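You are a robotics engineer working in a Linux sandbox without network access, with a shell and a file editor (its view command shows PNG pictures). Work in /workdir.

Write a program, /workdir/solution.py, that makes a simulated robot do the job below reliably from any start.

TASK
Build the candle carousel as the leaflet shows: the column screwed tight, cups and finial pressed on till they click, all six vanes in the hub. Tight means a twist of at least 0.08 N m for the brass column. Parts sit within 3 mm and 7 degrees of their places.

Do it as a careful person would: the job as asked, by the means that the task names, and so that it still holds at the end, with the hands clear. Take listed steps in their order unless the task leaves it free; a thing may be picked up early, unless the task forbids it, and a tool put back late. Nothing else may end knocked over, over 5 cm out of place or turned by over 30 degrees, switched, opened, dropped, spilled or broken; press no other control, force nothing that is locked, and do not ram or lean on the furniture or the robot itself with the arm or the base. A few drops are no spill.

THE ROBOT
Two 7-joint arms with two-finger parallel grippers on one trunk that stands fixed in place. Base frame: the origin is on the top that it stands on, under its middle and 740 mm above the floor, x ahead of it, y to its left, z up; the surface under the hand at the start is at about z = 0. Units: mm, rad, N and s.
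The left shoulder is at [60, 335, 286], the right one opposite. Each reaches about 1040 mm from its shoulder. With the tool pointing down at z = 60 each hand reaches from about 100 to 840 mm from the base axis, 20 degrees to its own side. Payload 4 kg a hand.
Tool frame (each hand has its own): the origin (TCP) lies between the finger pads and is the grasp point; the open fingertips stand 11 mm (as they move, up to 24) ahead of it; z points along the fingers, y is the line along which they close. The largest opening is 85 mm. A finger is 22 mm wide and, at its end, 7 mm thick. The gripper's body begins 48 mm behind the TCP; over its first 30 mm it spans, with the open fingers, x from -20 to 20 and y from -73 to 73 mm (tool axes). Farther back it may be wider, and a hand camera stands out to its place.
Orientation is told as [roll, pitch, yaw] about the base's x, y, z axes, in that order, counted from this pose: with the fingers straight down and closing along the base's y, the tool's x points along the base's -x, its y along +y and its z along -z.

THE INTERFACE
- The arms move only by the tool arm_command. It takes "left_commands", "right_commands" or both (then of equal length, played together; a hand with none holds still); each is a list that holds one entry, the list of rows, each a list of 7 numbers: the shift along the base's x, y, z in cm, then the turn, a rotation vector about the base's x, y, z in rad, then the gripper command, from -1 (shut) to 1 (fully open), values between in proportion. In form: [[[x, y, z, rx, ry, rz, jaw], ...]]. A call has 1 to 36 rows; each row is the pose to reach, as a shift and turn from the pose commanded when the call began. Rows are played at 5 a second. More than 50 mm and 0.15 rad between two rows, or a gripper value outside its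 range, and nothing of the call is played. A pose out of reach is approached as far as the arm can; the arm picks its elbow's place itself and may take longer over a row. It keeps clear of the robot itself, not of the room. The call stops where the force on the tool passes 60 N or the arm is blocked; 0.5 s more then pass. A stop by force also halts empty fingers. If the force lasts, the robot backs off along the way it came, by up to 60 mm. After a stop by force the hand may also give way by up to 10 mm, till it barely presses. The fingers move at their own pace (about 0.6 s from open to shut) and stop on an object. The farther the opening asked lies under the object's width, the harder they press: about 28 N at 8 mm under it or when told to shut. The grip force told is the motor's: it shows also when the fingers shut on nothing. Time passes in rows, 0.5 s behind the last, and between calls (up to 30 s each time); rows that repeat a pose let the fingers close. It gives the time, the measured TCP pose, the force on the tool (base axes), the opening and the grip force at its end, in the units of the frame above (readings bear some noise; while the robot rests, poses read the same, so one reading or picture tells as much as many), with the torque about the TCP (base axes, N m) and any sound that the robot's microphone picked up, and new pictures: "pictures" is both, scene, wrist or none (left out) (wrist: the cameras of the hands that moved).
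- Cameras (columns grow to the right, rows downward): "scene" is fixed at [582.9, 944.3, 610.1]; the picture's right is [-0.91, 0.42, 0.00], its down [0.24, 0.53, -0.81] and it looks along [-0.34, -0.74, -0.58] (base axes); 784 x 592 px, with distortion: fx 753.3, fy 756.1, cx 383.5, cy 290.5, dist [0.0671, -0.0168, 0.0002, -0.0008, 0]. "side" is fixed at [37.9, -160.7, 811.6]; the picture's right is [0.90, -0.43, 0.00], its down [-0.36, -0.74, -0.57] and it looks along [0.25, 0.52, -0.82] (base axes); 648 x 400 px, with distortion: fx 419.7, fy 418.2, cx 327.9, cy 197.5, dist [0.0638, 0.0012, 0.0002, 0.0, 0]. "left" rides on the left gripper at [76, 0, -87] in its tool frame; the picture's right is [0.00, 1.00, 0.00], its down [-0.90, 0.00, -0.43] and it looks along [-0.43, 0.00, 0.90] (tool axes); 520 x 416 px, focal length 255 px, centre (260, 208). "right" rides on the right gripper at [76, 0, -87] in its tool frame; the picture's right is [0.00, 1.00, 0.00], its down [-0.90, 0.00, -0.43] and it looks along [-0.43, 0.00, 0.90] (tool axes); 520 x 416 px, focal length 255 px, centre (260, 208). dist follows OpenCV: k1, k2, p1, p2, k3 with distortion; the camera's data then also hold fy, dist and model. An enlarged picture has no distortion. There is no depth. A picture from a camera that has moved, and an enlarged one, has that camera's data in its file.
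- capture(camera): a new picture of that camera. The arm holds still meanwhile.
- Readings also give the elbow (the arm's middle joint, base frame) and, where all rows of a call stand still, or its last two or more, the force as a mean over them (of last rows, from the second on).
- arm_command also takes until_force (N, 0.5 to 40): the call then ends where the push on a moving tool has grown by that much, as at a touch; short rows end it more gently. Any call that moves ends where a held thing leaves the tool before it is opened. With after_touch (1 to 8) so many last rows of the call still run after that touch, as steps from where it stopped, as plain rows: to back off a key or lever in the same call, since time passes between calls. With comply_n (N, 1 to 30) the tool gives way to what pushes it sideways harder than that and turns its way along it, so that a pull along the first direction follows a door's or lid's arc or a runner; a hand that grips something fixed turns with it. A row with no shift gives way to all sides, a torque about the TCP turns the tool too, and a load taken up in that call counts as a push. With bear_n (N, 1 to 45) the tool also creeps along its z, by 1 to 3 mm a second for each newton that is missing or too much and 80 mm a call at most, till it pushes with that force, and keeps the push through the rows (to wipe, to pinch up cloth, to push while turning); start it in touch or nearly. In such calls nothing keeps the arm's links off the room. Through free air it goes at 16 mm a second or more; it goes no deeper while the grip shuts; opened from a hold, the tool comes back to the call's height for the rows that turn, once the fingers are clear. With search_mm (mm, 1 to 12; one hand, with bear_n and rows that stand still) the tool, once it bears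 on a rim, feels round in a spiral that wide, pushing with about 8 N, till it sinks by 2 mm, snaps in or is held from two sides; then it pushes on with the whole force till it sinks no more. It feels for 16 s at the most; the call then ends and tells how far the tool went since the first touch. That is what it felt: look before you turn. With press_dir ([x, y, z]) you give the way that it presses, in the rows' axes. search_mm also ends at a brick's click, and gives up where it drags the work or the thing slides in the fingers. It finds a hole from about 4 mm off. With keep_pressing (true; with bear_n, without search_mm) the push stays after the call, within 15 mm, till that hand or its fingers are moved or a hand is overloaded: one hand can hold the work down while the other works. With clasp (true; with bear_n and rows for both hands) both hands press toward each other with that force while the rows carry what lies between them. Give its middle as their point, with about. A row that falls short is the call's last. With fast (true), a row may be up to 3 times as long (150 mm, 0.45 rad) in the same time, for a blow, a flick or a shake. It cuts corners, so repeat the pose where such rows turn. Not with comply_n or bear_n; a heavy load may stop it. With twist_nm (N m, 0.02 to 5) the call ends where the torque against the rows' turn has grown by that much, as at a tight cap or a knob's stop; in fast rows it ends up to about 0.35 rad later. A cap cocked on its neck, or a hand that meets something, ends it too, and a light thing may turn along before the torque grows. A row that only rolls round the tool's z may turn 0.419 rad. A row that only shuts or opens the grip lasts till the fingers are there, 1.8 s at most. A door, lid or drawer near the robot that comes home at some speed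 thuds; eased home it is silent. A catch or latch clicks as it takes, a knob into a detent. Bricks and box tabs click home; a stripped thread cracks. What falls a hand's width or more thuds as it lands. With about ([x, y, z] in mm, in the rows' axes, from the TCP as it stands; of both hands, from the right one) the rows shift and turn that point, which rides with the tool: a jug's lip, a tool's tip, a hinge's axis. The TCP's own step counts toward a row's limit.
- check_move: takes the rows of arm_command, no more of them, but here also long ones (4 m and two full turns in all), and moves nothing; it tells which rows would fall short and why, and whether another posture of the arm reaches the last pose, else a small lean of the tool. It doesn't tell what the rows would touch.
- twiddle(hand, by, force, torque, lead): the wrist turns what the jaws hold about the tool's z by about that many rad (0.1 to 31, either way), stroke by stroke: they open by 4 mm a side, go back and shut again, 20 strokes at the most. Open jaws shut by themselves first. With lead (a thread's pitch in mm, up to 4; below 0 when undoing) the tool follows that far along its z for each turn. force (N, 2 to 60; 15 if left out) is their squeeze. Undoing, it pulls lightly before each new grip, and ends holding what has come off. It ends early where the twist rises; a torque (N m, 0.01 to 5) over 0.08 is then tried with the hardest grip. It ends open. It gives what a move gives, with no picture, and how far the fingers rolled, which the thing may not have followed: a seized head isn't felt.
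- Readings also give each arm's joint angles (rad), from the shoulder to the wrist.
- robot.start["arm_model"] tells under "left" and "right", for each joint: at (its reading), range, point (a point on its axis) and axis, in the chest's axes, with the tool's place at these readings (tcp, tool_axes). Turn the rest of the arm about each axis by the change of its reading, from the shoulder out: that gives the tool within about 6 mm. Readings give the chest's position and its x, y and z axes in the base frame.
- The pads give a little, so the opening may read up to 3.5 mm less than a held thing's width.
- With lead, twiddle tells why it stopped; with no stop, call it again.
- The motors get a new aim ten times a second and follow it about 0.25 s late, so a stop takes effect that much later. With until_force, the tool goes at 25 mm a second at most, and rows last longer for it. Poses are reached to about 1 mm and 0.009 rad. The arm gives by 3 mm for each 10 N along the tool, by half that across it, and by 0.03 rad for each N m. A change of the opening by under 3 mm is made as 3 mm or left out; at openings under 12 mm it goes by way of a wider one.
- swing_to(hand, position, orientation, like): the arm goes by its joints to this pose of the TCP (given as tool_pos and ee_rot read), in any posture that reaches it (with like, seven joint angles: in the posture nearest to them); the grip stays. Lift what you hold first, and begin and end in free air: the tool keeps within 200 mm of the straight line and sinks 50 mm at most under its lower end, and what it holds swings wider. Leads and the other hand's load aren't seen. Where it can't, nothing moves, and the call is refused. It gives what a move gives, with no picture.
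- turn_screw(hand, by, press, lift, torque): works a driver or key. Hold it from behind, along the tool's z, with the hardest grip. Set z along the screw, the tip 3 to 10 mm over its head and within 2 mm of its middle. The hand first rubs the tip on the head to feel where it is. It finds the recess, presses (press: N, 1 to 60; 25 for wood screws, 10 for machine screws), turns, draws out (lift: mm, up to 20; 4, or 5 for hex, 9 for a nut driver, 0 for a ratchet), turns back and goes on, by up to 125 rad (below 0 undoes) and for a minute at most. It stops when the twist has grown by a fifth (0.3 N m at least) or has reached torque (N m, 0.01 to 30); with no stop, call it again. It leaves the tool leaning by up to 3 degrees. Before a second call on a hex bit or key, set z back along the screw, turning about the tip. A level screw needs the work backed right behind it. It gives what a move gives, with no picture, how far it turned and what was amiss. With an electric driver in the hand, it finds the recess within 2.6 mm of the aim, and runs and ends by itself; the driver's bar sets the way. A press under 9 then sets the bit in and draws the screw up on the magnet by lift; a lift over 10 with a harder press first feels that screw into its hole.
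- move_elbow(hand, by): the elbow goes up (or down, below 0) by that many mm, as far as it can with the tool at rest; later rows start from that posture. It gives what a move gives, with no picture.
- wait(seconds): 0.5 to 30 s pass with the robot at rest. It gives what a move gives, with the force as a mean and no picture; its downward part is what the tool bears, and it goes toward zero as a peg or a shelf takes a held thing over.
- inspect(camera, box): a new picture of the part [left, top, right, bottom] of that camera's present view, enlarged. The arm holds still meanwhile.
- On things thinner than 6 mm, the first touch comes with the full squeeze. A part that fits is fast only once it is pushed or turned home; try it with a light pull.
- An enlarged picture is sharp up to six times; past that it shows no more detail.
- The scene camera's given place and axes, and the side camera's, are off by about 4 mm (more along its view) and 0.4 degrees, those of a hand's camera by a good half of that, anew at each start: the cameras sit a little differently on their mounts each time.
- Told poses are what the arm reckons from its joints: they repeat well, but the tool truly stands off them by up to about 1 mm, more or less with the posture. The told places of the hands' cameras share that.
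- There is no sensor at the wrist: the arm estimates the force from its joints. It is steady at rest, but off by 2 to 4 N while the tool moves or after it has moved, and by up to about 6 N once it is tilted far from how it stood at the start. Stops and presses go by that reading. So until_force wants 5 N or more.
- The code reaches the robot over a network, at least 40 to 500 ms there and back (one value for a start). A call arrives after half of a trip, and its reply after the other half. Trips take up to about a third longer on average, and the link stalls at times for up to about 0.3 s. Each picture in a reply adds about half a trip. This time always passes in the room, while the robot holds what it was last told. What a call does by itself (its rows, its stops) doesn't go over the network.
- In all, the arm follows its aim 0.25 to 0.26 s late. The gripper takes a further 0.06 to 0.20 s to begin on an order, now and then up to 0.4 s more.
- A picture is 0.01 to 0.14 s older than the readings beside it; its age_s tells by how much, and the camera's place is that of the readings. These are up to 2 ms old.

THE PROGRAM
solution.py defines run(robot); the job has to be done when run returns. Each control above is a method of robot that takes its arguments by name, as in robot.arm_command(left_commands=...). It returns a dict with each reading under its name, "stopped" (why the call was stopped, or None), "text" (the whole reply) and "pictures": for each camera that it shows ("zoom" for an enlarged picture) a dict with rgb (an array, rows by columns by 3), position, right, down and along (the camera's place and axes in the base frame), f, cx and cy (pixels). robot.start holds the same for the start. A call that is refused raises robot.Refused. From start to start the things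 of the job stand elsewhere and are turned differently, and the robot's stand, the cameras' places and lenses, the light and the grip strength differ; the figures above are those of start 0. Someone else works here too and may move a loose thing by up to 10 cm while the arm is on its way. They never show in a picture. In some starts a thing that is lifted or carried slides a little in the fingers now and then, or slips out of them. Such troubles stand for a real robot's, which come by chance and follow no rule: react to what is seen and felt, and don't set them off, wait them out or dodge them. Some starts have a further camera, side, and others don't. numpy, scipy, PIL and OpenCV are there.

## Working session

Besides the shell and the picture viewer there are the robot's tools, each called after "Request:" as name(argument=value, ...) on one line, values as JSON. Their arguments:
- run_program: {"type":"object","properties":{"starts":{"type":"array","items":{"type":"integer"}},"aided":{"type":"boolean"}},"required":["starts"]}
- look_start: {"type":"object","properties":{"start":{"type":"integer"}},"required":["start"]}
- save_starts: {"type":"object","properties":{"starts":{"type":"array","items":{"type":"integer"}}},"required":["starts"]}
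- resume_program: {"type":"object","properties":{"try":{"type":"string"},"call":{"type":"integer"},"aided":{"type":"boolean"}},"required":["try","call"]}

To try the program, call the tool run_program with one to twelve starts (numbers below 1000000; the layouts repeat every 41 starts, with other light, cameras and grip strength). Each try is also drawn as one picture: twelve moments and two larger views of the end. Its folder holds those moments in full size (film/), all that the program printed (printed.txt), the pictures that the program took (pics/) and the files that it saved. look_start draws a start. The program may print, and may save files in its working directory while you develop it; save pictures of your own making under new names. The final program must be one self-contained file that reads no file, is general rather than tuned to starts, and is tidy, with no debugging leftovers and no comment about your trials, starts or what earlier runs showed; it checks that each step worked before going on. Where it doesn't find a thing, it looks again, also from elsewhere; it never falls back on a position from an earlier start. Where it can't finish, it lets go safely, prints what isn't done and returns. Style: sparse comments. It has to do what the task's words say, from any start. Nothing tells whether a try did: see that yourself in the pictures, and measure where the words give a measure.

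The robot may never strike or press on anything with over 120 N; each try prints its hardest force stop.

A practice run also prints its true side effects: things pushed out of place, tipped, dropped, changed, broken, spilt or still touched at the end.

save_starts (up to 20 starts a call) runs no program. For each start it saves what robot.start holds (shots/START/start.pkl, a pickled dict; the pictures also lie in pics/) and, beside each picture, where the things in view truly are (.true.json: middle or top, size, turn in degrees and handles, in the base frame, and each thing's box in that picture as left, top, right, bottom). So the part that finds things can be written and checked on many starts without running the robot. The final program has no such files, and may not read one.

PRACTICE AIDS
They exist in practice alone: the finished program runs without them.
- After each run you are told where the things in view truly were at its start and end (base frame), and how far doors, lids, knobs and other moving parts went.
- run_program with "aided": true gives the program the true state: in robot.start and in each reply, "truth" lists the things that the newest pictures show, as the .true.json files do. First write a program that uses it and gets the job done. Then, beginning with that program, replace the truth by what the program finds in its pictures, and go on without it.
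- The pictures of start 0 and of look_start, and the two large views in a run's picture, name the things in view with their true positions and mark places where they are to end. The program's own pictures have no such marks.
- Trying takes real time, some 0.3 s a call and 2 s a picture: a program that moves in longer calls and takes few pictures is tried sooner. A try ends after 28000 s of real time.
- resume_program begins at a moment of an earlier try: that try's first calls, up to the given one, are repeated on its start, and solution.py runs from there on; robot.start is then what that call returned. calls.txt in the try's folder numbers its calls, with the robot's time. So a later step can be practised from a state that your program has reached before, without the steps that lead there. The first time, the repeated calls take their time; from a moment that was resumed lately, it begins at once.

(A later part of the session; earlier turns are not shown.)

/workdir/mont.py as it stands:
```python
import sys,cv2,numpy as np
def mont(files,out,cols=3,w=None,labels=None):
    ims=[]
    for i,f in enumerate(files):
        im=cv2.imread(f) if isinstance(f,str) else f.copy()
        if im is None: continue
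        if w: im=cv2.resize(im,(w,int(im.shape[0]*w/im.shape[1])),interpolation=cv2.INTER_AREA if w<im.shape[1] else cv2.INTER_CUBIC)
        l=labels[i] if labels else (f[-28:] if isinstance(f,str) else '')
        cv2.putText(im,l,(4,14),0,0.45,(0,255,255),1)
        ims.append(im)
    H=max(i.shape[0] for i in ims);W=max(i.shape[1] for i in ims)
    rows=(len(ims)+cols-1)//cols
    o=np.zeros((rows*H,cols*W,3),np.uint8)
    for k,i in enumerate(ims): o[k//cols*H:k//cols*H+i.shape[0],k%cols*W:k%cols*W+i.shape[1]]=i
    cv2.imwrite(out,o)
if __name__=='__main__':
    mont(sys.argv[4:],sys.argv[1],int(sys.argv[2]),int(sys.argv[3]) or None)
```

View /workdir/tmp/m1.png

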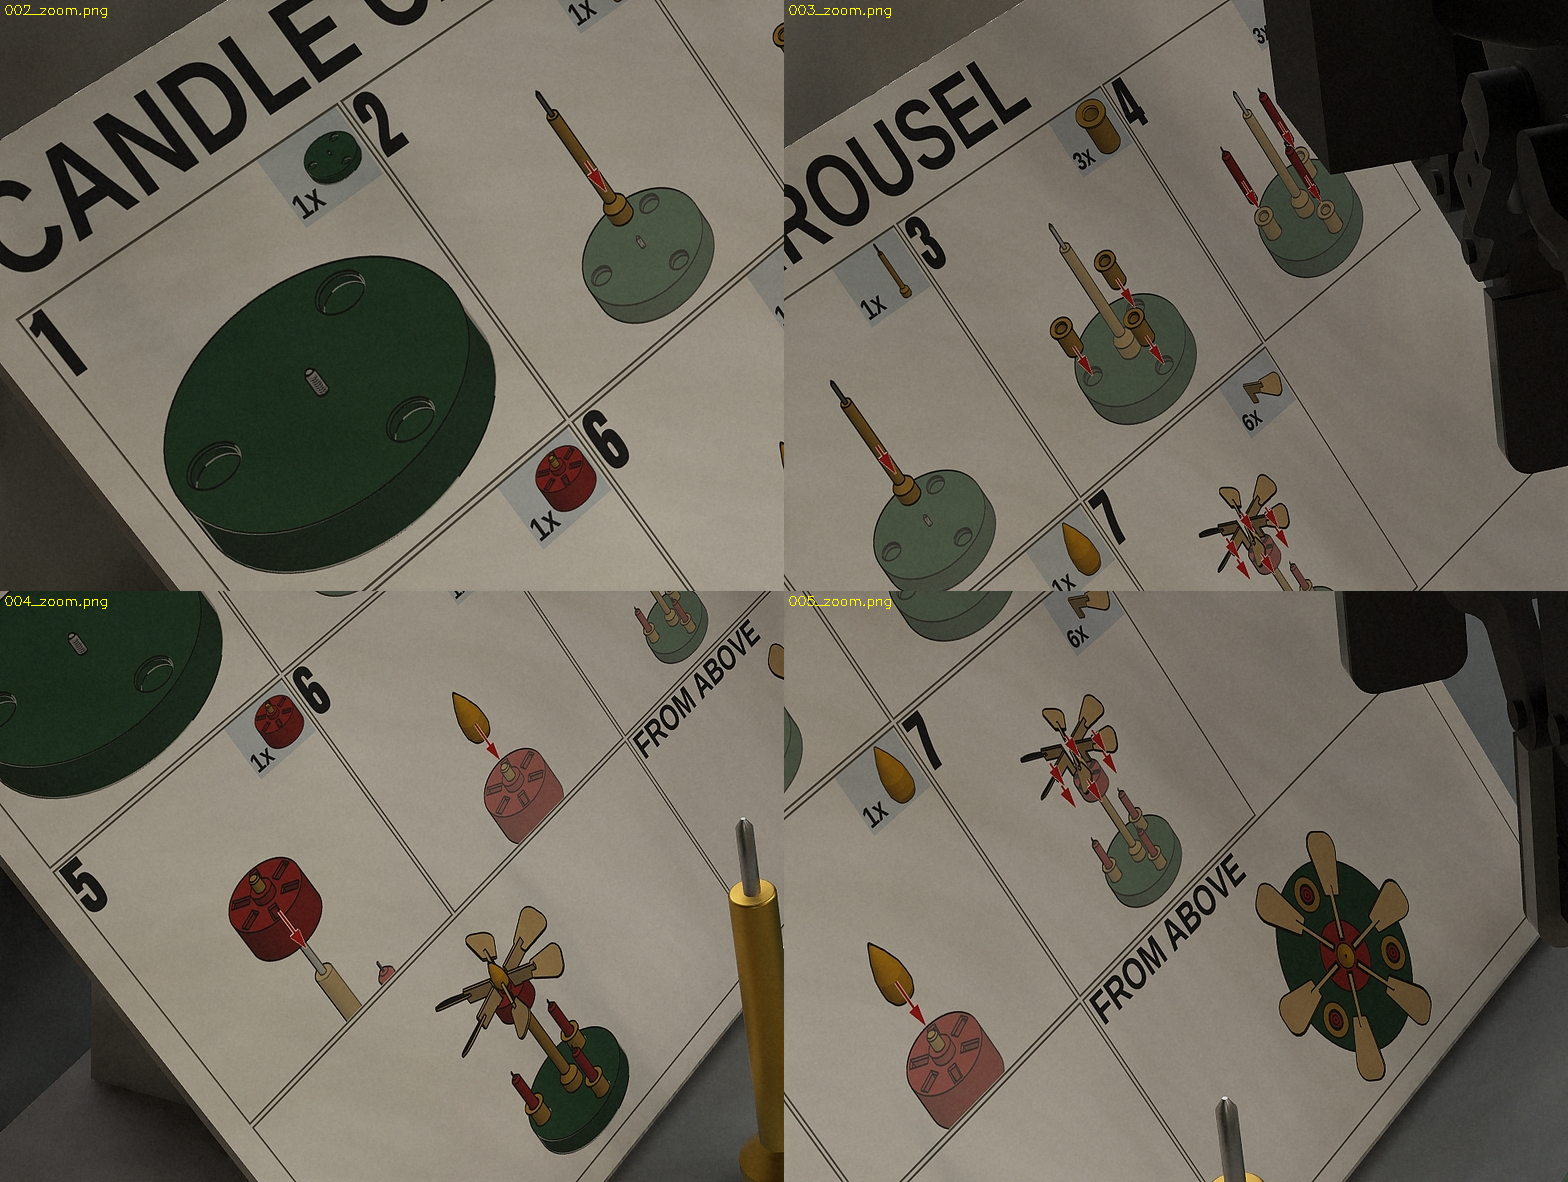

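View /workdir/tmp/m2.png

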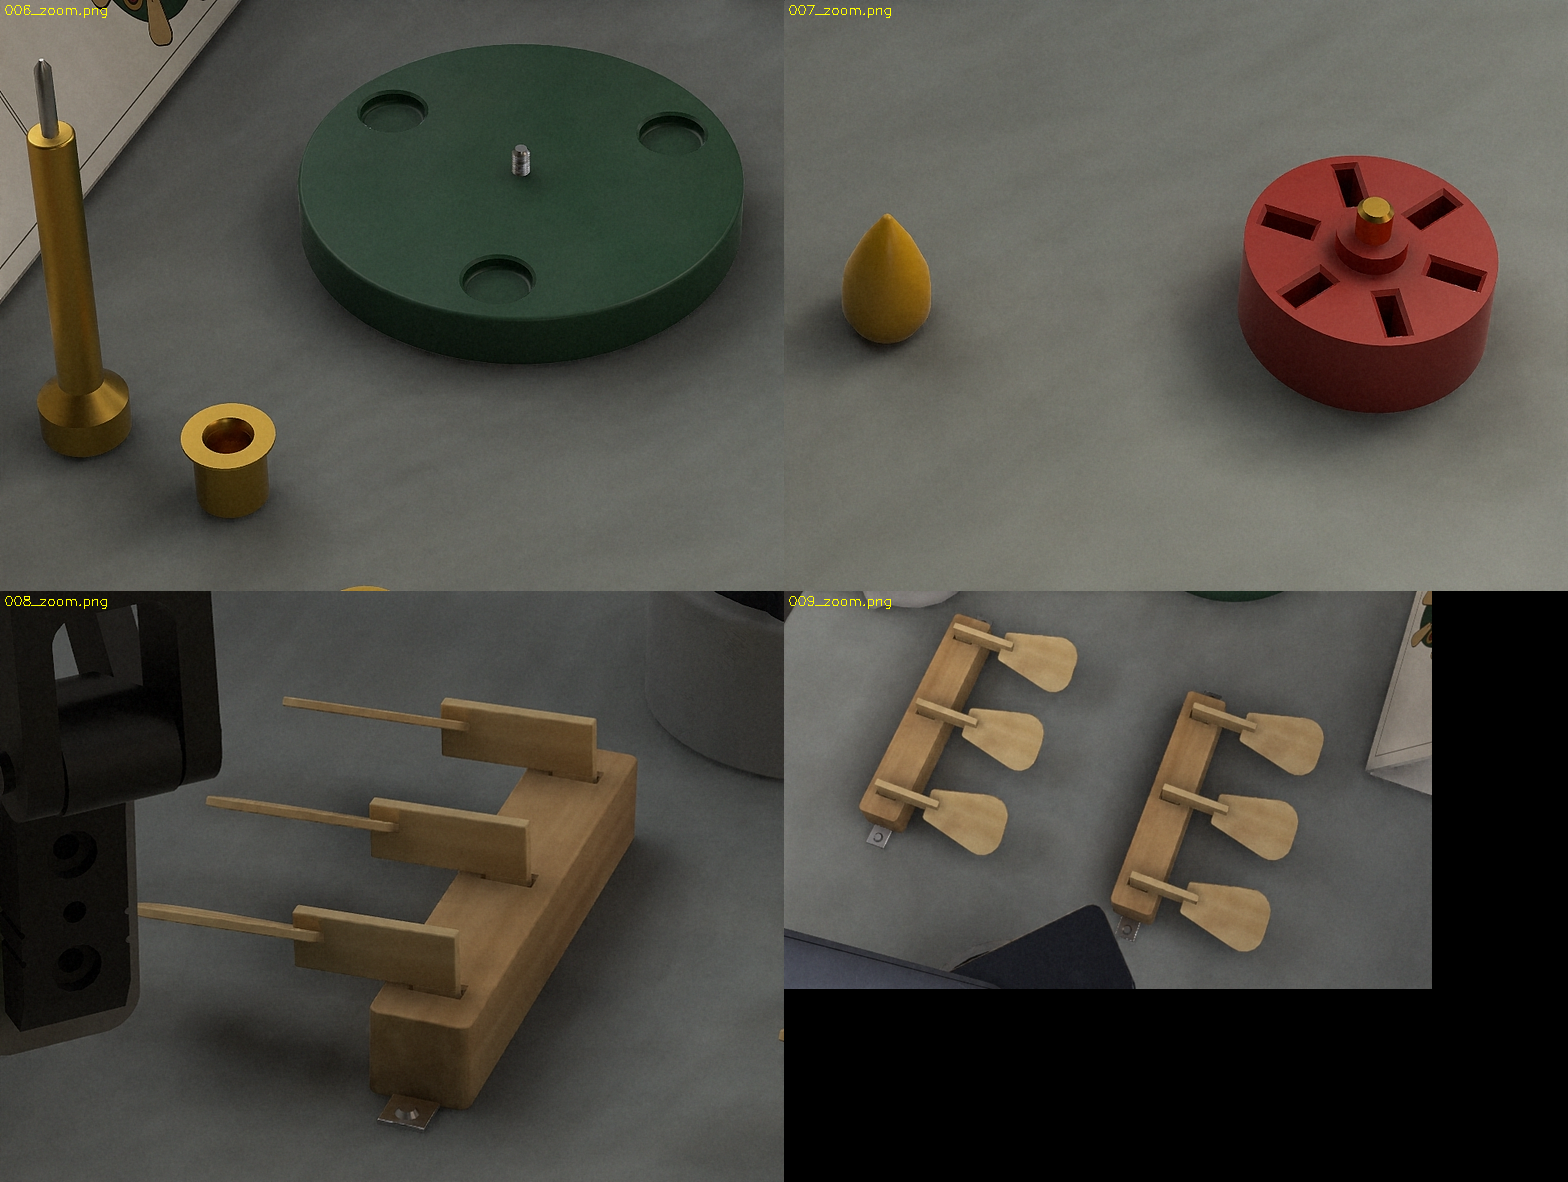

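```bash
cd /workdir; cat > lib0.py <<'E'
import numpy as np, cv2, time, pickle
from scipy.spatial.transform import Rotation as Rot
R0=np.diag([-1.,1,-1])
def ori(rpy): return Rot.from_euler('xyz',rpy).as_matrix()@R0
def down(yaw): return ori([0,0,yaw])
def rotvec(R): return Rot.from_matrix(R).as_rotvec()
class Arm:
    def __init__(s,robot,name):
        s.r=robot;s.n=name;s.jaw=1.;s.take(robot.start)
    def take(s,r):
        if s.n+'_tool_pos' in r:
            s.p=np.array(r[s.n+'_tool_pos']);s.R=ori(r[s.n+'_ee_rot']);s.q=r[s.n+'_joint angles'];s.F=np.array(r[s.n+'_ft_force']);s.op=r[s.n+'_opening']
        s.last=r
        return r
    def cmd(s,rows,**k):
        return s.take(s.r.arm_command(**{s.n+'_commands':[[list(map(float,x)) for x in rows]]},**k))
    def rows(s,p,R=None,step=40,ang=.14):
        d=np.array(p)-s.p; w=rotvec(R@s.R.T) if R is not None else np.zeros(3)
        n=int(max(1,np.ceil(np.linalg.norm(d)/step),np.ceil(np.linalg.norm(w)/ang)))
        return [[*(d*k/n/10),*(w*k/n),s.jaw] for k in range(1,n+1)]
    def go(s,p,R=None,step=40,**k):
        return s.cmd(s.rows(p,R,step),**k)
    def check(s,*pts):
        rows=[[*((np.array(p)-s.p)/10),*rotvec(R@s.R.T),s.jaw] for p,R in pts]
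        return s.r.check_move(**{s.n+'_commands':[[list(map(float,x)) for x in rows]]})
def proj(c,P):
    d=np.asarray(P,float)-c['position']
    z=d@c['along']
    return np.stack([c['cx']+c['f']*(d@c['right'])/z,c['cy']+c.get('fy',c['f'])*(d@c['down'])/z],-1)
E
cat > solution.py <<'E'
import sys; sys.path.insert(0,'/workdir')
E
cat lib0.py > solution.py; cat >> solution.py <<'E'
def run(robot):
    L=Arm(robot,'left');Rr=Arm(robot,'right')
    for A in (L,Rr):
        for p in [(74,231,45),(35,192,45),(-4,153,45),(190,114,45),(112,36,45),(253,258,30),(253,258,180),(339,269,180),(300,306,180),(190,440,25),(587,453,50),(416,576,20)]:
            for yaw in (-135,-45,45,135):
                t=time.time()
                r=A.check(((p[0],p[1],280),down(np.radians(yaw))),(p,down(np.radians(yaw))))
                print(A.n,p,yaw,r['text'].replace('\n',' | '),round(time.time()-t,1))
    for k in range(8):
        t=time.time()
        tgt=L.p+np.array([[-40,-40,0],[0.5,0,0],[0.3,0,0],[0,0.3,0],[-0.3,0,0],[0,0,-20],[0,0,0],[0,0,0]][k])
        r=L.go(tgt,down(0)); print(np.round(L.p-tgt,2),r['left_ee_rot'],r['clock'],round(time.time()-t,1))
    print(r['text'])
E
```

```text
(no output)
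```

Request:
run_program(starts=[0])

```text
start 0: the program ran to its end; ended at 38 s after 104 calls; force stops 0; side effects: none; picture: runs/005_start0/film.png
truly, at the start (base frame, mm): carousel base middle [274.0, 264.0, 15.0], turned -153.0 degrees; chime candle middle [587.0, 453.0, 36.0], turned -135.0 degrees; chime candle middle [555.0, 421.0, 36.0], turned -135.0 degrees; chime candle middle [523.0, 389.0, 36.0], turned -135.0 degrees; fan hub middle [255.0, 508.0, 18.0], turned -108.0 degrees; fan vane middle [90.0, 215.0, 24.0], turned -45.0 degrees; fan vane middle [51.0, 176.0, 24.0], turned -45.0 degrees; fan vane middle [12.0, 137.0, 24.0], turned -45.0 degrees; fan vane middle [206.0, 98.0, 24.0], turned -45.0 degrees; fan vane middle [167.0, 59.0, 24.0], turned -45.0 degrees; fan vane middle [128.0, 20.0, 24.0], turned -45.0 degrees; brass column middle [440.0, 301.0, 71.0], turned -125.0 degrees; brass cup middle [401.0, 434.0, 12.0], turned -112.0 degrees; brass cup middle [409.0, 347.0, 12.0], turned -136.0 degrees; brass cup middle [461.0, 448.0, 12.0], turned -152.0 degrees; flame finial middle [352.0, 463.0, 16.0], turned -121.0 degrees
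truly, at the end (base frame, mm): carousel base middle [274.0, 264.0, 15.0], turned -153.0 degrees; chime candle middle [587.0, 453.0, 36.0], turned -135.0 degrees; chime candle middle [555.0, 421.0, 36.0], turned -135.0 degrees; chime candle middle [523.0, 389.0, 36.0], turned -135.0 degrees; fan hub middle [255.0, 508.0, 18.0], turned -108.0 degrees; fan vane middle [90.0, 215.0, 24.0], turned -45.0 degrees; fan vane middle [51.0, 176.0, 24.0], turned -45.0 degrees; fan vane middle [12.0, 137.0, 24.0], turned -45.0 degrees; fan vane middle [206.0, 98.0, 24.0], turned -45.0 degrees; fan vane middle [167.0, 59.0, 24.0], turned -45.0 degrees; fan vane middle [128.0, 20.0, 24.0], turned -45.0 degrees; brass column middle [440.0, 301.0, 71.0], turned -125.0 degrees; brass cup middle [401.0, 434.0, 12.0], turned -112.0 degrees; brass cup middle [409.0, 347.0, 12.0], turned -136.0 degrees; brass cup middle [461.0, 448.0, 12.0], turned -152.0 degrees; flame finial middle [352.0, 463.0, 16.0], turned -121.0 degrees
d would fall short: row 1, 2 (row 1: joint 4, 6 at its end (1 is at the shoulder); short by 294.0 mm and 0.524 rad; no clear posture reaches the last pose from here) 0.4
right (587, 453, 50) 45 right hand would fall short: row 1, 2 (row 1: joint 4, 6 at its end (1 is at the shoulder); short by 294.0 mm and 0.524 rad; no clear posture reaches the last pose from here) 0.4
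right (587, 453, 50) 135 right hand would fall short: row 1, 2 (row 1: joint 4, 6 at its end (1 is at the shoulder); short by 294.0 mm and 1.553 rad; no clear posture reaches the last pose from here) 0.4
right (416, 576, 20) -135 right hand would fall short: row 1, 2 (row 1: joint 4, 6 at its end (1 is at the shoulder); short by 343.0 mm and 1.571 rad; no clear posture reaches the last pose from here) 0.6
right (416, 576, 20) -45 right hand would fall short: row 1, 2 (row 1: the arm is stretched; short by 344.0 mm and 0.541 rad; no clear posture reaches the last pose from here) 0.6
right (416, 576, 20) 45 right hand would fall short: row 1, 2 (row 1: the arm is stretched; short by 344.0 mm and 0.541 rad; no clear posture reaches the last pose from here) 0.5
right (416, 576, 20) 135 right hand would fall short: row 1, 2 (row 1: joint 4, 6 at its end (1 is at the shoulder); short by 343.0 mm and 1.571 rad; no clear posture reaches the last pose from here) 0.6
[-0.2  0.2 -0.3] [0.002, -0.003, 0.0] 30.3 0.9
[ 0.2 -0.6  0.5] [0.0, 0.0, 0.0] 31.3 0.8
[-0.3  0.   0.1] [0.0, 0.0, 0.0] 32.2 1.4
[ 0.  -0.3  0. ] [0.0, 0.0, 0.0] 33.3 0.8
[0.3 0.  0. ] [0.0, 0.0, 0.0] 34.3 0.7
[-0.7  0.5 -0.9] [0.0, 0.0, 0.0] 35.3 0.6
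[0.2 0.1 0.5] [0.0, 0.0, 0.0] 36.3 0.7
[ 0.  -0.1 -0.1] [0.0, 0.0, 0.0] 37.4 1.2
clock: 37.4
left_tool_pos: [381.8, 413.5, 290.9]
left_ee_rot: [0.0, 0.0, 0.0]
left_ft_force: [-0.8, 0.7, -0.5]
left_mean force: [-0.81, 0.75, -0.53]
left_wrist_torque: [-0.22, 0.09, 0.05]
left_opening: 85.2
left_grip_force: 0.2
left_joint angles: [0.178, 0.08, 0.476, 1.838, -0.038, 1.232, -2.831]
left_elbow: [97.0, 329.2, 705.1]
right_tool_pos: [370.0, 68.2, 331.9]
right_ee_rot: [0.0, 0.0, 0.0]
right_ft_force: [0.0, 0.1, 0.0]
right_mean force: [0.04, 0.08, 0.03]
right_wrist_torque: [0.01, -0.03, 0.02]
right_opening: 85.2
right_grip_force: 0.1
right_joint angles: [0.929, 0.469, 0.038, 1.164, -0.017, 1.508, 2.248]
right_elbow: [178.1, -181.0, 660.9]
left joints allow a turn about the tool's z of: [5.934, -0.175]
chest position: [-0.1, -0.1, 285.6]
chest axes: [[1.0, 0.0, 0.0], [0.0, 1.0, 0.0], [0.0, 0.0, 1.0]]
```

```bash
cd /workdir; cut -c1-230 runs/005_start0/printed.txt | sed 's/hand would fall short/SHORT/; s/(1 is at the shoulder)//' | head -88
```

```text
left (74, 231, 45) -135 left SHORT: row 1, 2 (row 1: the arm would meet the robot's body; short by 112.0 mm and 0.646 rad; no clear posture reaches the last pose from here; it does with the tool turned by [0.367, 0
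left (74, 231, 45) -45 left SHORT: row 2 (row 2: the arm would meet the robot's body; short by 209.0 mm and 0.0 rad; no clear posture reaches the last pose from here; it does with the tool turned by [0.367, 0.367, 
left (74, 231, 45) 45 left SHORT: row 1, 2 (row 1: the arm would meet the robot's body; short by 112.0 mm and 0.209 rad; no clear posture reaches the last pose from here; it does with the tool turned by [0.367, 0.3
left (74, 231, 45) 135 left SHORT: row 1, 2 (row 1: the arm would meet the robot's body; short by 177.0 mm and 1.012 rad; no clear posture reaches the last pose from here; it does with the tool turned by [0.367, 0.
left (35, 192, 45) -135 left SHORT: row 2 (row 2: joint 4 at its end ; short by 126.0 mm and 0.0 rad; no clear posture reaches the last pose from here; it does with the tool turned by [0.367, 
left (35, 192, 45) -45 left SHORT: row 2 (row 2: joint 4 at its end ; short by 122.0 mm and 0.0 rad; no clear posture reaches the last pose from here; it does with the tool turned by [0.367, 0
left (35, 192, 45) 45 left SHORT: row 1, 2 (row 1: the arm would meet the robot's body; short by 158.0 mm and 0.279 rad; no clear posture reaches the last pose from here; it does with the tool turned by [0.367, 0.3
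left (35, 192, 45) 135 left SHORT: row 1, 2 (row 1: the arm would meet the robot's body; short by 223.0 mm and 1.117 rad; no clear posture reaches the last pose from here; it does with the tool turned by [0.367, -0
left (-4, 153, 45) -135 left SHORT: row 2 (row 2: joint 4 at its end ; short by 70.0 mm and 0.0 rad; no clear posture reaches the last pose from here; it does with the tool turned by [0.192, 0
left (-4, 153, 45) -45 left SHORT: row 2 (row 2: joint 4, 7 at its end ; short by 71.0 mm and 0.0 rad; no clear posture reaches the last pose from here; it does with the tool turned by [0.192,
left (-4, 153, 45) 45 left SHORT: row 1, 2 (row 1: the arm would meet the robot's body; short by 202.0 mm and 0.297 rad; no clear posture reaches the last pose from here; it does with the tool turned by [0.192, 0.1
left (-4, 153, 45) 135 left SHORT: row 1, 2 (row 1: the arm would meet the robot's body; short by 271.0 mm and 1.222 rad; no clear posture reaches the last pose from here; it does with the tool turned by [0.192, -0
left (190, 114, 45) -135 every row is in reach 0.2
left (190, 114, 45) -45 every row is in reach 0.2
left (190, 114, 45) 45 left SHORT: row 1, 2 (row 1: joint 6, 7 at its end ; short by 35.0 mm and 0.07 rad; another posture of the arm reaches the last pose) 0.5
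left (190, 114, 45) 135 left SHORT: row 1, 2 (row 1: the arm would meet the other arm; short by 207.0 mm and 1.187 rad; another posture of the arm reaches the last pose) 0.7
left (112, 36, 45) -135 every row is in reach 0.3
left (112, 36, 45) -45 every row is in reach 1.0
left (112, 36, 45) 45 left SHORT: row 1, 2 (row 1: the arm would meet the robot's body; short by 139.0 mm and 0.209 rad; another posture of the arm reaches the last pose) 0.5
left (112, 36, 45) 135 left SHORT: row 1, 2 (row 1: joint 6, 7 at its end ; short by 250.0 mm and 1.134 rad; another posture of the arm reaches the last pose) 0.6
left (253, 258, 30) -135 left SHORT: row 2 (row 2: joint 4 at its end ; short by 51.0 mm and 0.0 rad; no clear posture reaches the last pose from here; it does with the tool turned by [0.192, 
left (253, 258, 30) -45 left SHORT: row 2 (row 2: joint 4, 7 at its end ; short by 61.0 mm and 0.0 rad; no clear posture reaches the last pose from here; it does with the tool turned by [-0.19
left (253, 258, 30) 45 left SHORT: row 2 (row 2: joint 4 at its end ; short by 90.0 mm and 0.0 rad; no clear posture reaches the last pose from here; it does with the tool turned by [-0.192, 0
left (253, 258, 30) 135 left SHORT: row 1, 2 (row 1: the arm would meet the other arm; short by 127.0 mm and 1.152 rad; no clear posture reaches the last pose from here; it does with the tool turned by [-0.192, 0.1
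left (253, 258, 180) -135 every row is in reach 0.3
left (253, 258, 180) -45 every row is in reach 0.3
left (253, 258, 180) 45 every row is in reach 0.3
left (253, 258, 180) 135 left SHORT: row 1, 2 (row 1: the arm would meet the other arm; short by 127.0 mm and 1.152 rad; another posture of the arm reaches the last pose) 0.7
left (339, 269, 180) -135 every row is in reach 0.3
left (339, 269, 180) -45 every row is in reach 0.3
left (339, 269, 180) 45 every row is in reach 0.2
left (339, 269, 180) 135 left SHORT: row 1, 2 (row 1: the arm would meet the other arm; short by 109.0 mm and 1.274 rad; another posture of the arm reaches the last pose) 0.5
left (300, 306, 180) -135 every row is in reach 0.3
left (300, 306, 180) -45 every row is in reach 0.3
left (300, 306, 180) 45 every row is in reach 0.8
left (300, 306, 180) 135 left SHORT: row 1, 2 (row 1: the arm would meet the other arm; short by 96.0 mm and 1.169 rad; another posture of the arm reaches the last pose) 0.6
left (190, 440, 25) -135 left SHORT: row 2 (row 2: joint 4 at its end ; short by 116.0 mm and 0.0 rad; no clear posture reaches the last pose from here; it does with the tool turned by [-0.262
left (190, 440, 25) -45 left SHORT: row 2 (row 2: joint 4 at its end ; short by 132.0 mm and 0.0 rad; no clear posture reaches the last pose from here; it does with the tool turned by [-0.192,
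left (190, 440, 25) 45 left SHORT: row 2 (row 2: joint 4 at its end ; short by 113.0 mm and 0.0 rad; no clear posture reaches the last pose from here; it does with the tool turned by [-0.262, 
left (190, 440, 25) 135 left SHORT: row 1, 2 (row 1: the arm would meet the other arm; short by 81.0 mm and 0.803 rad; no clear posture reaches the last pose from here; it does with the tool turned by [-0.262, 0.0,
left (587, 453, 50) -135 every row is in reach 0.4
left (587, 453, 50) -45 every row is in reach 0.3
left (587, 453, 50) 45 every row is in reach 0.3
left (587, 453, 50) 135 left SHORT: row 1, 2 (row 1: joint 6, 7 at its end ; short by 85.0 mm and 1.187 rad; another posture of the arm reaches the last pose) 0.6
left (416, 576, 20) -135 every row is in reach 0.2
left (416, 576, 20) -45 every row is in reach 0.2
left (416, 576, 20) 45 every row is in reach 0.2
left (416, 576, 20) 135 left SHORT: row 1, 2 (row 1: joint 6, 7 at its end ; short by 41.0 mm and 0.785 rad; another posture of the arm reaches the last pose) 0.6
right (74, 231, 45) -135 right SHORT: row 1, 2 (row 1: the arm would meet the other arm; short by 28.0 mm and 0.175 rad; no clear posture reaches the last pose from here; it does with the tool turned by [0.192, 0.1
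right (74, 231, 45) -45 right SHORT: row 2 (row 2: the arm would meet the other arm; short by 203.0 mm and 0.0 rad; no clear posture reaches the last pose from here; it does with the tool turned by [0.262, 0.0, 0.0
right (74, 231, 45) 45 right SHORT: row 1, 2 (row 1: the arm would meet the other arm; short by 47.0 mm and 0.105 rad; no clear posture reaches the last pose from here; it does with the tool turned by [0.192, 0.192
right (74, 231, 45) 135 right SHORT: row 1, 2 (row 1: joint 6, 7 at its end ; short by 28.0 mm and 0.192 rad; another posture of the arm reaches the last pose) 1.5
right (35, 192, 45) -135 right SHORT: row 2 (row 2: the arm would meet the other arm; short by 141.0 mm and 0.0 rad; another posture of the arm reaches the last pose) 0.9
right (35, 192, 45) -45 every row is in reach 0.3
right (35, 192, 45) 45 every row is in reach 0.3
right (35, 192, 45) 135 every row is in reach 0.3
right (-4, 153, 45) -135 every row is in reach 0.2
right (-4, 153, 45) -45 every row is in reach 0.3
right (-4, 153, 45) 45 every row is in reach 0.2
right (-4, 153, 45) 135 every row is in reach 0.2
right (190, 114, 45) -135 every row is in reach 0.2
right (190, 114, 45) -45 every row is in reach 0.3
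right (190, 114, 45) 45 every row is in reach 0.2
right (190, 114, 45) 135 right SHORT: row 1, 2 (row 1: joint 6, 7 at its end ; short by 13.0 mm and 0.175 rad; another posture of the arm reaches the last pose) 0.7
right (112, 36, 45) -135 every row is in reach 0.2
right (112, 36, 45) -45 every row is in reach 0.2
right (112, 36, 45) 45 every row is in reach 0.3
right (112, 36, 45) 135 every row is in reach 0.3
right (253, 258, 30) -135 every row is in reach 0.9
right (253, 258, 30) -45 every row is in reach 0.4
right (253, 258, 30) 45 every row is in reach 0.3
right (253, 258, 30) 135 right SHORT: row 1, 2 (row 1: joint 6, 7 at its end ; short by 64.0 mm and 0.663 rad; another posture of the arm reaches the last pose) 0.8
right (253, 258, 180) -135 every row is in reach 0.4
right (253, 258, 180) -45 every row is in reach 0.3
right (253, 258, 180) 45 every row is in reach 0.2
right (253, 258, 180) 135 right SHORT: row 1, 2 (row 1: joint 6, 7 at its end ; short by 64.0 mm and 0.663 rad; another posture of the arm reaches the last pose) 0.6
right (339, 269, 180) -135 every row is in reach 0.2
right (339, 269, 180) -45 every row is in reach 0.2
right (339, 269, 180) 45 every row is in reach 0.3
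right (339, 269, 180) 135 right SHORT: row 1, 2 (row 1: joint 6, 7 at its end ; short by 76.0 mm and 0.855 rad; another posture of the arm reaches the last pose) 0.6
right (300, 306, 180) -135 right SHORT: row 1 (row 1: joint 4 at its end ; short by 14.0 mm and 0.122 rad; another posture of the arm reaches the last pose) 0.6
right (300, 306, 180) -45 right SHORT: row 1 (row 1: joint 4 at its end ; short by 14.0 mm and 0.035 rad; another posture of the arm reaches the last pose) 0.5
right (300, 306, 180) 45 right SHORT: row 1 (row 1: joint 4 at its end ; short by 14.0 mm and 0.035 rad; another posture of the arm reaches the last pose) 0.4
right (300, 306, 180) 135 right SHORT: row 1, 2 (row 1: joint 6, 7 at its end ; short by 90.0 mm and 0.838 rad; another posture of the arm reaches the last pose) 0.4
right (190, 440, 25) -135 right SHORT: row 1, 2 (row 1: the arm would meet the other arm; short by 168.0 mm and 0.96 rad; no clear posture reaches the last pose from here; it does with the tool turned by [0.524, 0.
right (190, 440, 25) -45 right SHORT: row 1, 2 (row 1: the arm would meet the other arm; short by 168.0 mm and 0.314 rad; no clear posture reaches the last pose from here; it does with the tool turned by [0.524, 0.
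right (190, 440, 25) 45 right SHORT: row 1, 2 (row 1: the arm would meet the other arm; short by 168.0 mm and 0.314 rad; no clear posture reaches the last pose from here) 1.1
right (190, 440, 25) 135 right SHORT: row 1, 2 (row 1: joint 7 at its end ; short by 173.0 mm and 0.977 rad; no clear posture reaches the last pose from here; it does with the tool turned by [
```

```bash
cd /workdir; cat lib0.py > solution.py; cat >> solution.py <<'E'
def zoom(robot,cam,c,P,half):
    uv=proj(c,P); a=half*1.25 if cam in('left','right') else half*1.32
    return robot.inspect(camera=cam,box=[int(uv[0]-a),int(uv[1]-half),int(uv[0]+a),int(uv[1]+half)])['pictures']['zoom']
def run(robot):
    L=Arm(robot,'left');Rr=Arm(robot,'right')
    sc=robot.start['pictures']['scene']
    out=[]
    P=sc['position']+560*sc['along']+60*sc['down']
    print(P)
    for k,(y,jaw) in enumerate([(sc['along'],1),(sc['right'],1),(sc['right'],-0.35),(sc['right'],-1),(sc['along'],-1)]):
        z=sc['down']; y=-y if k in(0,4) else -y
        R=np.stack([np.cross(y,z),y,z],1); R=Rot.from_matrix(R).as_matrix()
        L.jaw=jaw
        rows=L.rows(P,R); 
        r=L.cmd(rows+[rows[-1]]*4); print(r['stopped'],L.p,L.op,np.round(rotvec(R@L.R.T),3))
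        pic=zoom(robot,'scene',sc,P-90*z,190)
        out.append((pic,L.p,L.R,L.op))
        pic=zoom(robot,'scene',sc,P-20*z,70)
        out.append((pic,L.p,L.R,L.op))
    pickle.dump(out,open('hand.pkl','wb'))
E
```

```text
(no output)
```

Request:
run_program(starts=[0], aided=true)

```text
start 0: the program ran to its end; ended at 19 s after 15 calls; force stops 0; side effects: none; picture: runs/006_start0/film.png
truly, at the start (base frame, mm): carousel base middle [274.0, 264.0, 15.0], turned -153.0 degrees; chime candle middle [587.0, 453.0, 36.0], turned -135.0 degrees; chime candle middle [555.0, 421.0, 36.0], turned -135.0 degrees; chime candle middle [523.0, 389.0, 36.0], turned -135.0 degrees; fan hub middle [255.0, 508.0, 18.0], turned -108.0 degrees; fan vane middle [90.0, 215.0, 24.0], turned -45.0 degrees; fan vane middle [51.0, 176.0, 24.0], turned -45.0 degrees; fan vane middle [12.0, 137.0, 24.0], turned -45.0 degrees; fan vane middle [206.0, 98.0, 24.0], turned -45.0 degrees; fan vane middle [167.0, 59.0, 24.0], turned -45.0 degrees; fan vane middle [128.0, 20.0, 24.0], turned -45.0 degrees; brass column middle [440.0, 301.0, 71.0], turned -125.0 degrees; brass cup middle [401.0, 434.0, 12.0], turned -112.0 degrees; brass cup middle [409.0, 347.0, 12.0], turned -136.0 degrees; brass cup middle [461.0, 448.0, 12.0], turned -152.0 degrees; flame finial middle [352.0, 463.0, 16.0], turned -121.0 degrees
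truly, at the end (base frame, mm): carousel base middle [274.0, 264.0, 15.0], turned -153.0 degrees; chime candle middle [587.0, 453.0, 36.0], turned -135.0 degrees; chime candle middle [555.0, 421.0, 36.0], turned -135.0 degrees; chime candle middle [523.0, 389.0, 36.0], turned -135.0 degrees; fan hub middle [255.0, 508.0, 18.0], turned -108.0 degrees; fan vane middle [90.0, 215.0, 24.0], turned -45.0 degrees; fan vane middle [51.0, 176.0, 24.0], turned -45.0 degrees; fan vane middle [12.0, 137.0, 24.0], turned -45.0 degrees; fan vane middle [206.0, 98.0, 24.0], turned -45.0 degrees; fan vane middle [167.0, 59.0, 24.0], turned -45.0 degrees; fan vane middle [128.0, 20.0, 24.0], turned -45.0 degrees; brass column middle [440.0, 301.0, 71.0], turned -125.0 degrees; brass cup middle [401.0, 434.0, 12.0], turned -112.0 degrees; brass cup middle [409.0, 347.0, 12.0], turned -136.0 degrees; brass cup middle [461.0, 448.0, 12.0], turned -152.0 degrees; flame finial middle [352.0, 463.0, 16.0], turned -121.0 degrees
[405.514 562.64  235.856]
None [405.4 562.5 236. ] 85.2 [ 0. -0. -0.]
None [405.7 562.4 235.7] 85.2 [0.004 0.003 0.001]
None [405.1 562.7 236. ] 28.1 [ 0.001 -0.003  0.   ]
None [405.7 562.5 236.3] 0.0 [-0.007  0.001 -0.001]
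None [405.7 563.1 235.5] 0.0 [-0.001  0.004  0.005]
```

```bash
cd /workdir; ls runs/006_start0; cat > t_hand.py <<'E'
from lib0 import *
from mont import mont
import glob
out=pickle.load(open(glob.glob('runs/006_start0/**/hand.pkl',recursive=True)[0],'rb'))
ims=[]
for k in (0,2,4,6,5,7):
    pic,p,R,op=out[k]
    im=(255*(pic['rgb'][...,::-1]/255.)**0.55).astype(np.uint8).copy()
    ax=0 if k<2 or k>7 else 1
    st=20 if k%2==0 else 10
    for u in range(-120,121,st):
        a=np.zeros(3);a[ax]=u
        q=proj(pic,[p+R@(a+[0,0,-240]),p+R@(a+[0,0,40])]).astype(int)
        cv2.line(im,tuple(q[0]),tuple(q[1]),(0,200,0) if u else (0,0,255),1)
        cv2.putText(im,str(u),(q[1][0]-10,585),0,.4,(0,255,255))
    for z in range(-240,41,st):
        a=np.zeros(3);a[ax]=120
        q=proj(pic,[p+R@(a+[0,0,z]),p+R@(-a+[0,0,z])]).astype(int)
        cv2.line(im,tuple(q[0]),tuple(q[1]),(0,200,0) if z else (0,0,255),1)
        cv2.putText(im,str(z),(5,q[1][1]),0,.4,(0,255,255))
    ims.append(im)
mont(ims,'tmp/m1.png',2)
E
python3 t_hand.py
```

```text
calls.txt
film
film.png
hand.pkl
pics
printed.txt
solution.py
```

View /workdir/tmp/m1.png

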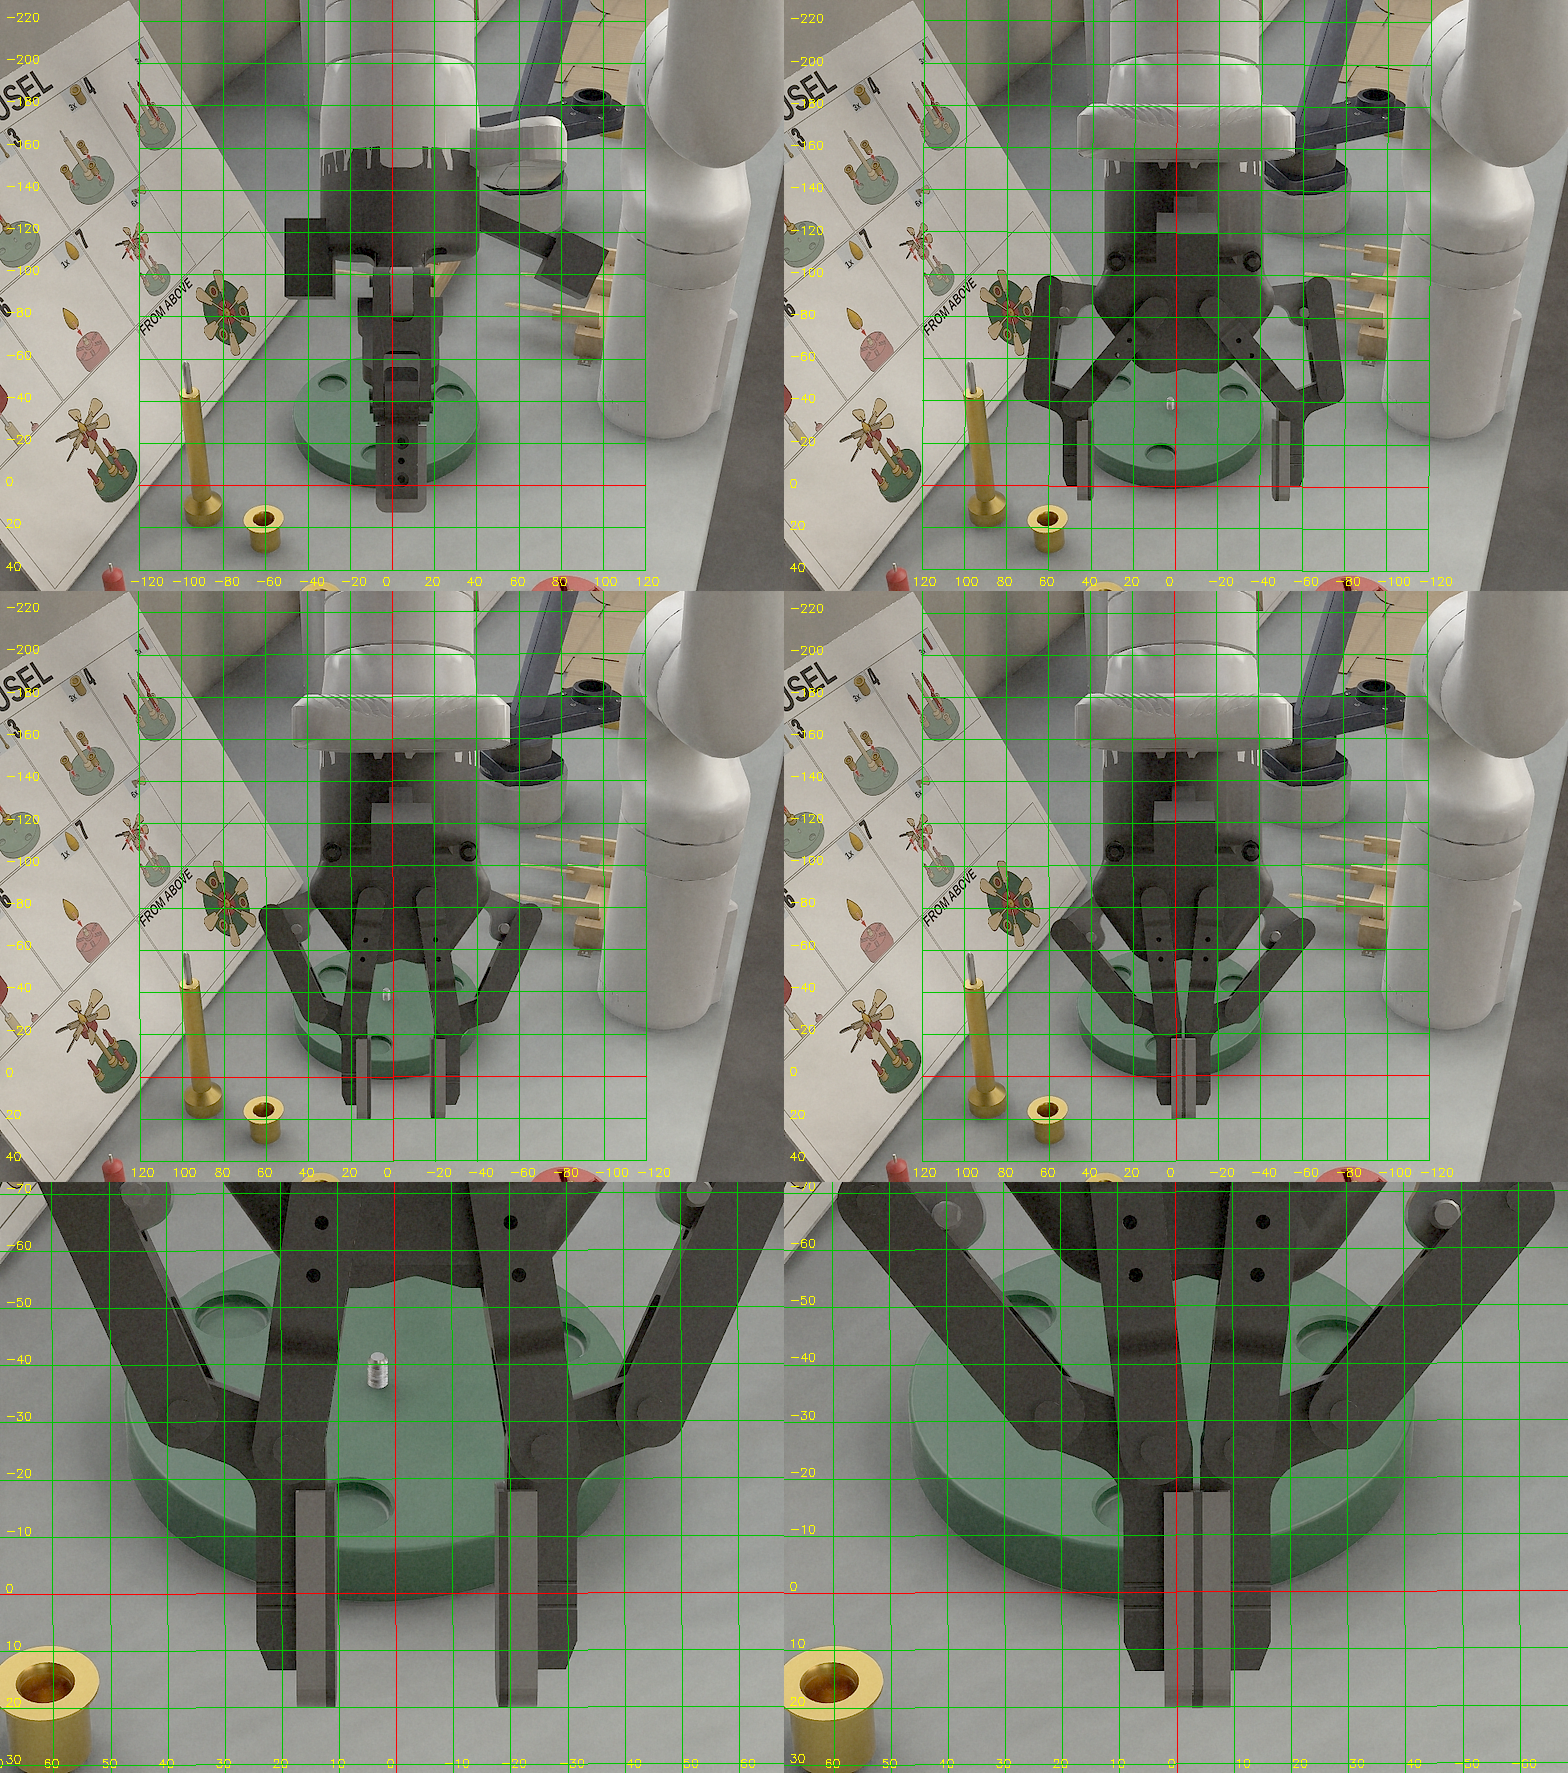

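```bash
cd /workdir; cat lib0.py > solution.py; cat >> solution.py <<'E'
def zoom(robot,cam,c,P,half):
    uv=proj(c,P); a=half*1.25 if cam in('left','right') else half*1.32
    return robot.inspect(camera=cam,box=[int(uv[0]-a),int(uv[1]-half),int(uv[0]+a),int(uv[1]+half)])['pictures']['zoom']
def run(robot):
    L=Arm(robot,'left');Rr=Arm(robot,'right')
    sc=robot.start['pictures']['scene']
    out={}
    for n,P in dict(col_top=(440,301,115),col_foot=(440,301,25),cup=(401,434,12),candle=(555,421,40),hub=(255,508,15),fin=(352,463,16),stud=(274,264,20),sock=(305,310,20),vane=(206,98,24)).items():
        out[n]=zoom(robot,'scene',sc,P,45)
    def view(A,name,p,R,P,half):
        rows=A.rows(p,R)
        r=A.cmd(rows+[rows[-1]]*2,pictures='wrist'); print(name,r['stopped'],np.round(A.p-p,1),np.round(rotvec(R@A.R.T),3),A.q)
        c=r['pictures'][A.n]
        out[name]=(zoom(robot,A.n,c,P,half),A.p,A.R)
    Rr.go((250,-100,330),down(0))
    L.jaw=-1
    for k,y in enumerate((0,-.8,-1.6,-2.4,-3.2,-4.0)):
        R=down(y)
        view(L,f'base{k}',np.array([274,264,200])+R[:,0]*20,R,(274,264,20),90)
    L.go((330,400,220),down(-2.5))
    L.go((330,400,220),down(-1.5))
    view(L,'cup0',np.array([401,434,80]),down(-1.5),(401,434,12),45)
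    view(L,'fin0',np.array([352,463,80]),down(-1.5),(352,463,12),45)
    view(L,'hub0',np.array([255,508,90]),down(-1.5),(255,508,12),60)
    L.go((255,508,200));L.go((555,421,200))
    view(L,'can0',np.array([555,421,110]),down(-.8),(555,421,40),70)
    L.go((555,421,220))
    view(L,'col0',np.array([440,301,190]),down(-.8),(440,301,90),80)
    L.go((400,500,300))
    Rr.go((190,114,300),down(-.785))
    Rr.jaw=-.5
    view(Rr,'vane0',np.array([190,114,90]),down(-.785),(206,98,24),70)
    Rr.go((190,114,150));Rr.go((190,114,150),down(-2.36))
    view(Rr,'vane1',np.array([190,114,110]),down(-2.36),(206,98,24),70)
    view(Rr,'vane2',np.array([190,114,110]),down(-3.927),(206,98,24),70)
    pickle.dump(out,open('views.pkl','wb'))
    p0=L.p.copy()
    tot=np.zeros(3)
    def still(n):
        for i in range(n):
            L.cmd([[0,0,0,0,0,0,-1]]);print('   ',np.round(L.p-p0-tot,2),L.last['left_ee_rot'],L.F)
    still(2);p0=L.p.copy()
    for d in [(0,0,-20),(0,0,-3),(.5,0,0),(.5,0,0),(.5,0,0),(-.5,0,0),(0,.5,0),(0,.5,0),(0,-.5,0),(2,0,0),(-2,0,0),(0,0,-40),(0,0,40),(30,0,0)]:
        tot+=d
        L.cmd([[*(np.array(d)/10),0,0,0,-1]]);print(d,np.round(L.p-p0-tot,2),L.last['left_ee_rot'],L.F);still(2)
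E
```

```text
(no output)
```

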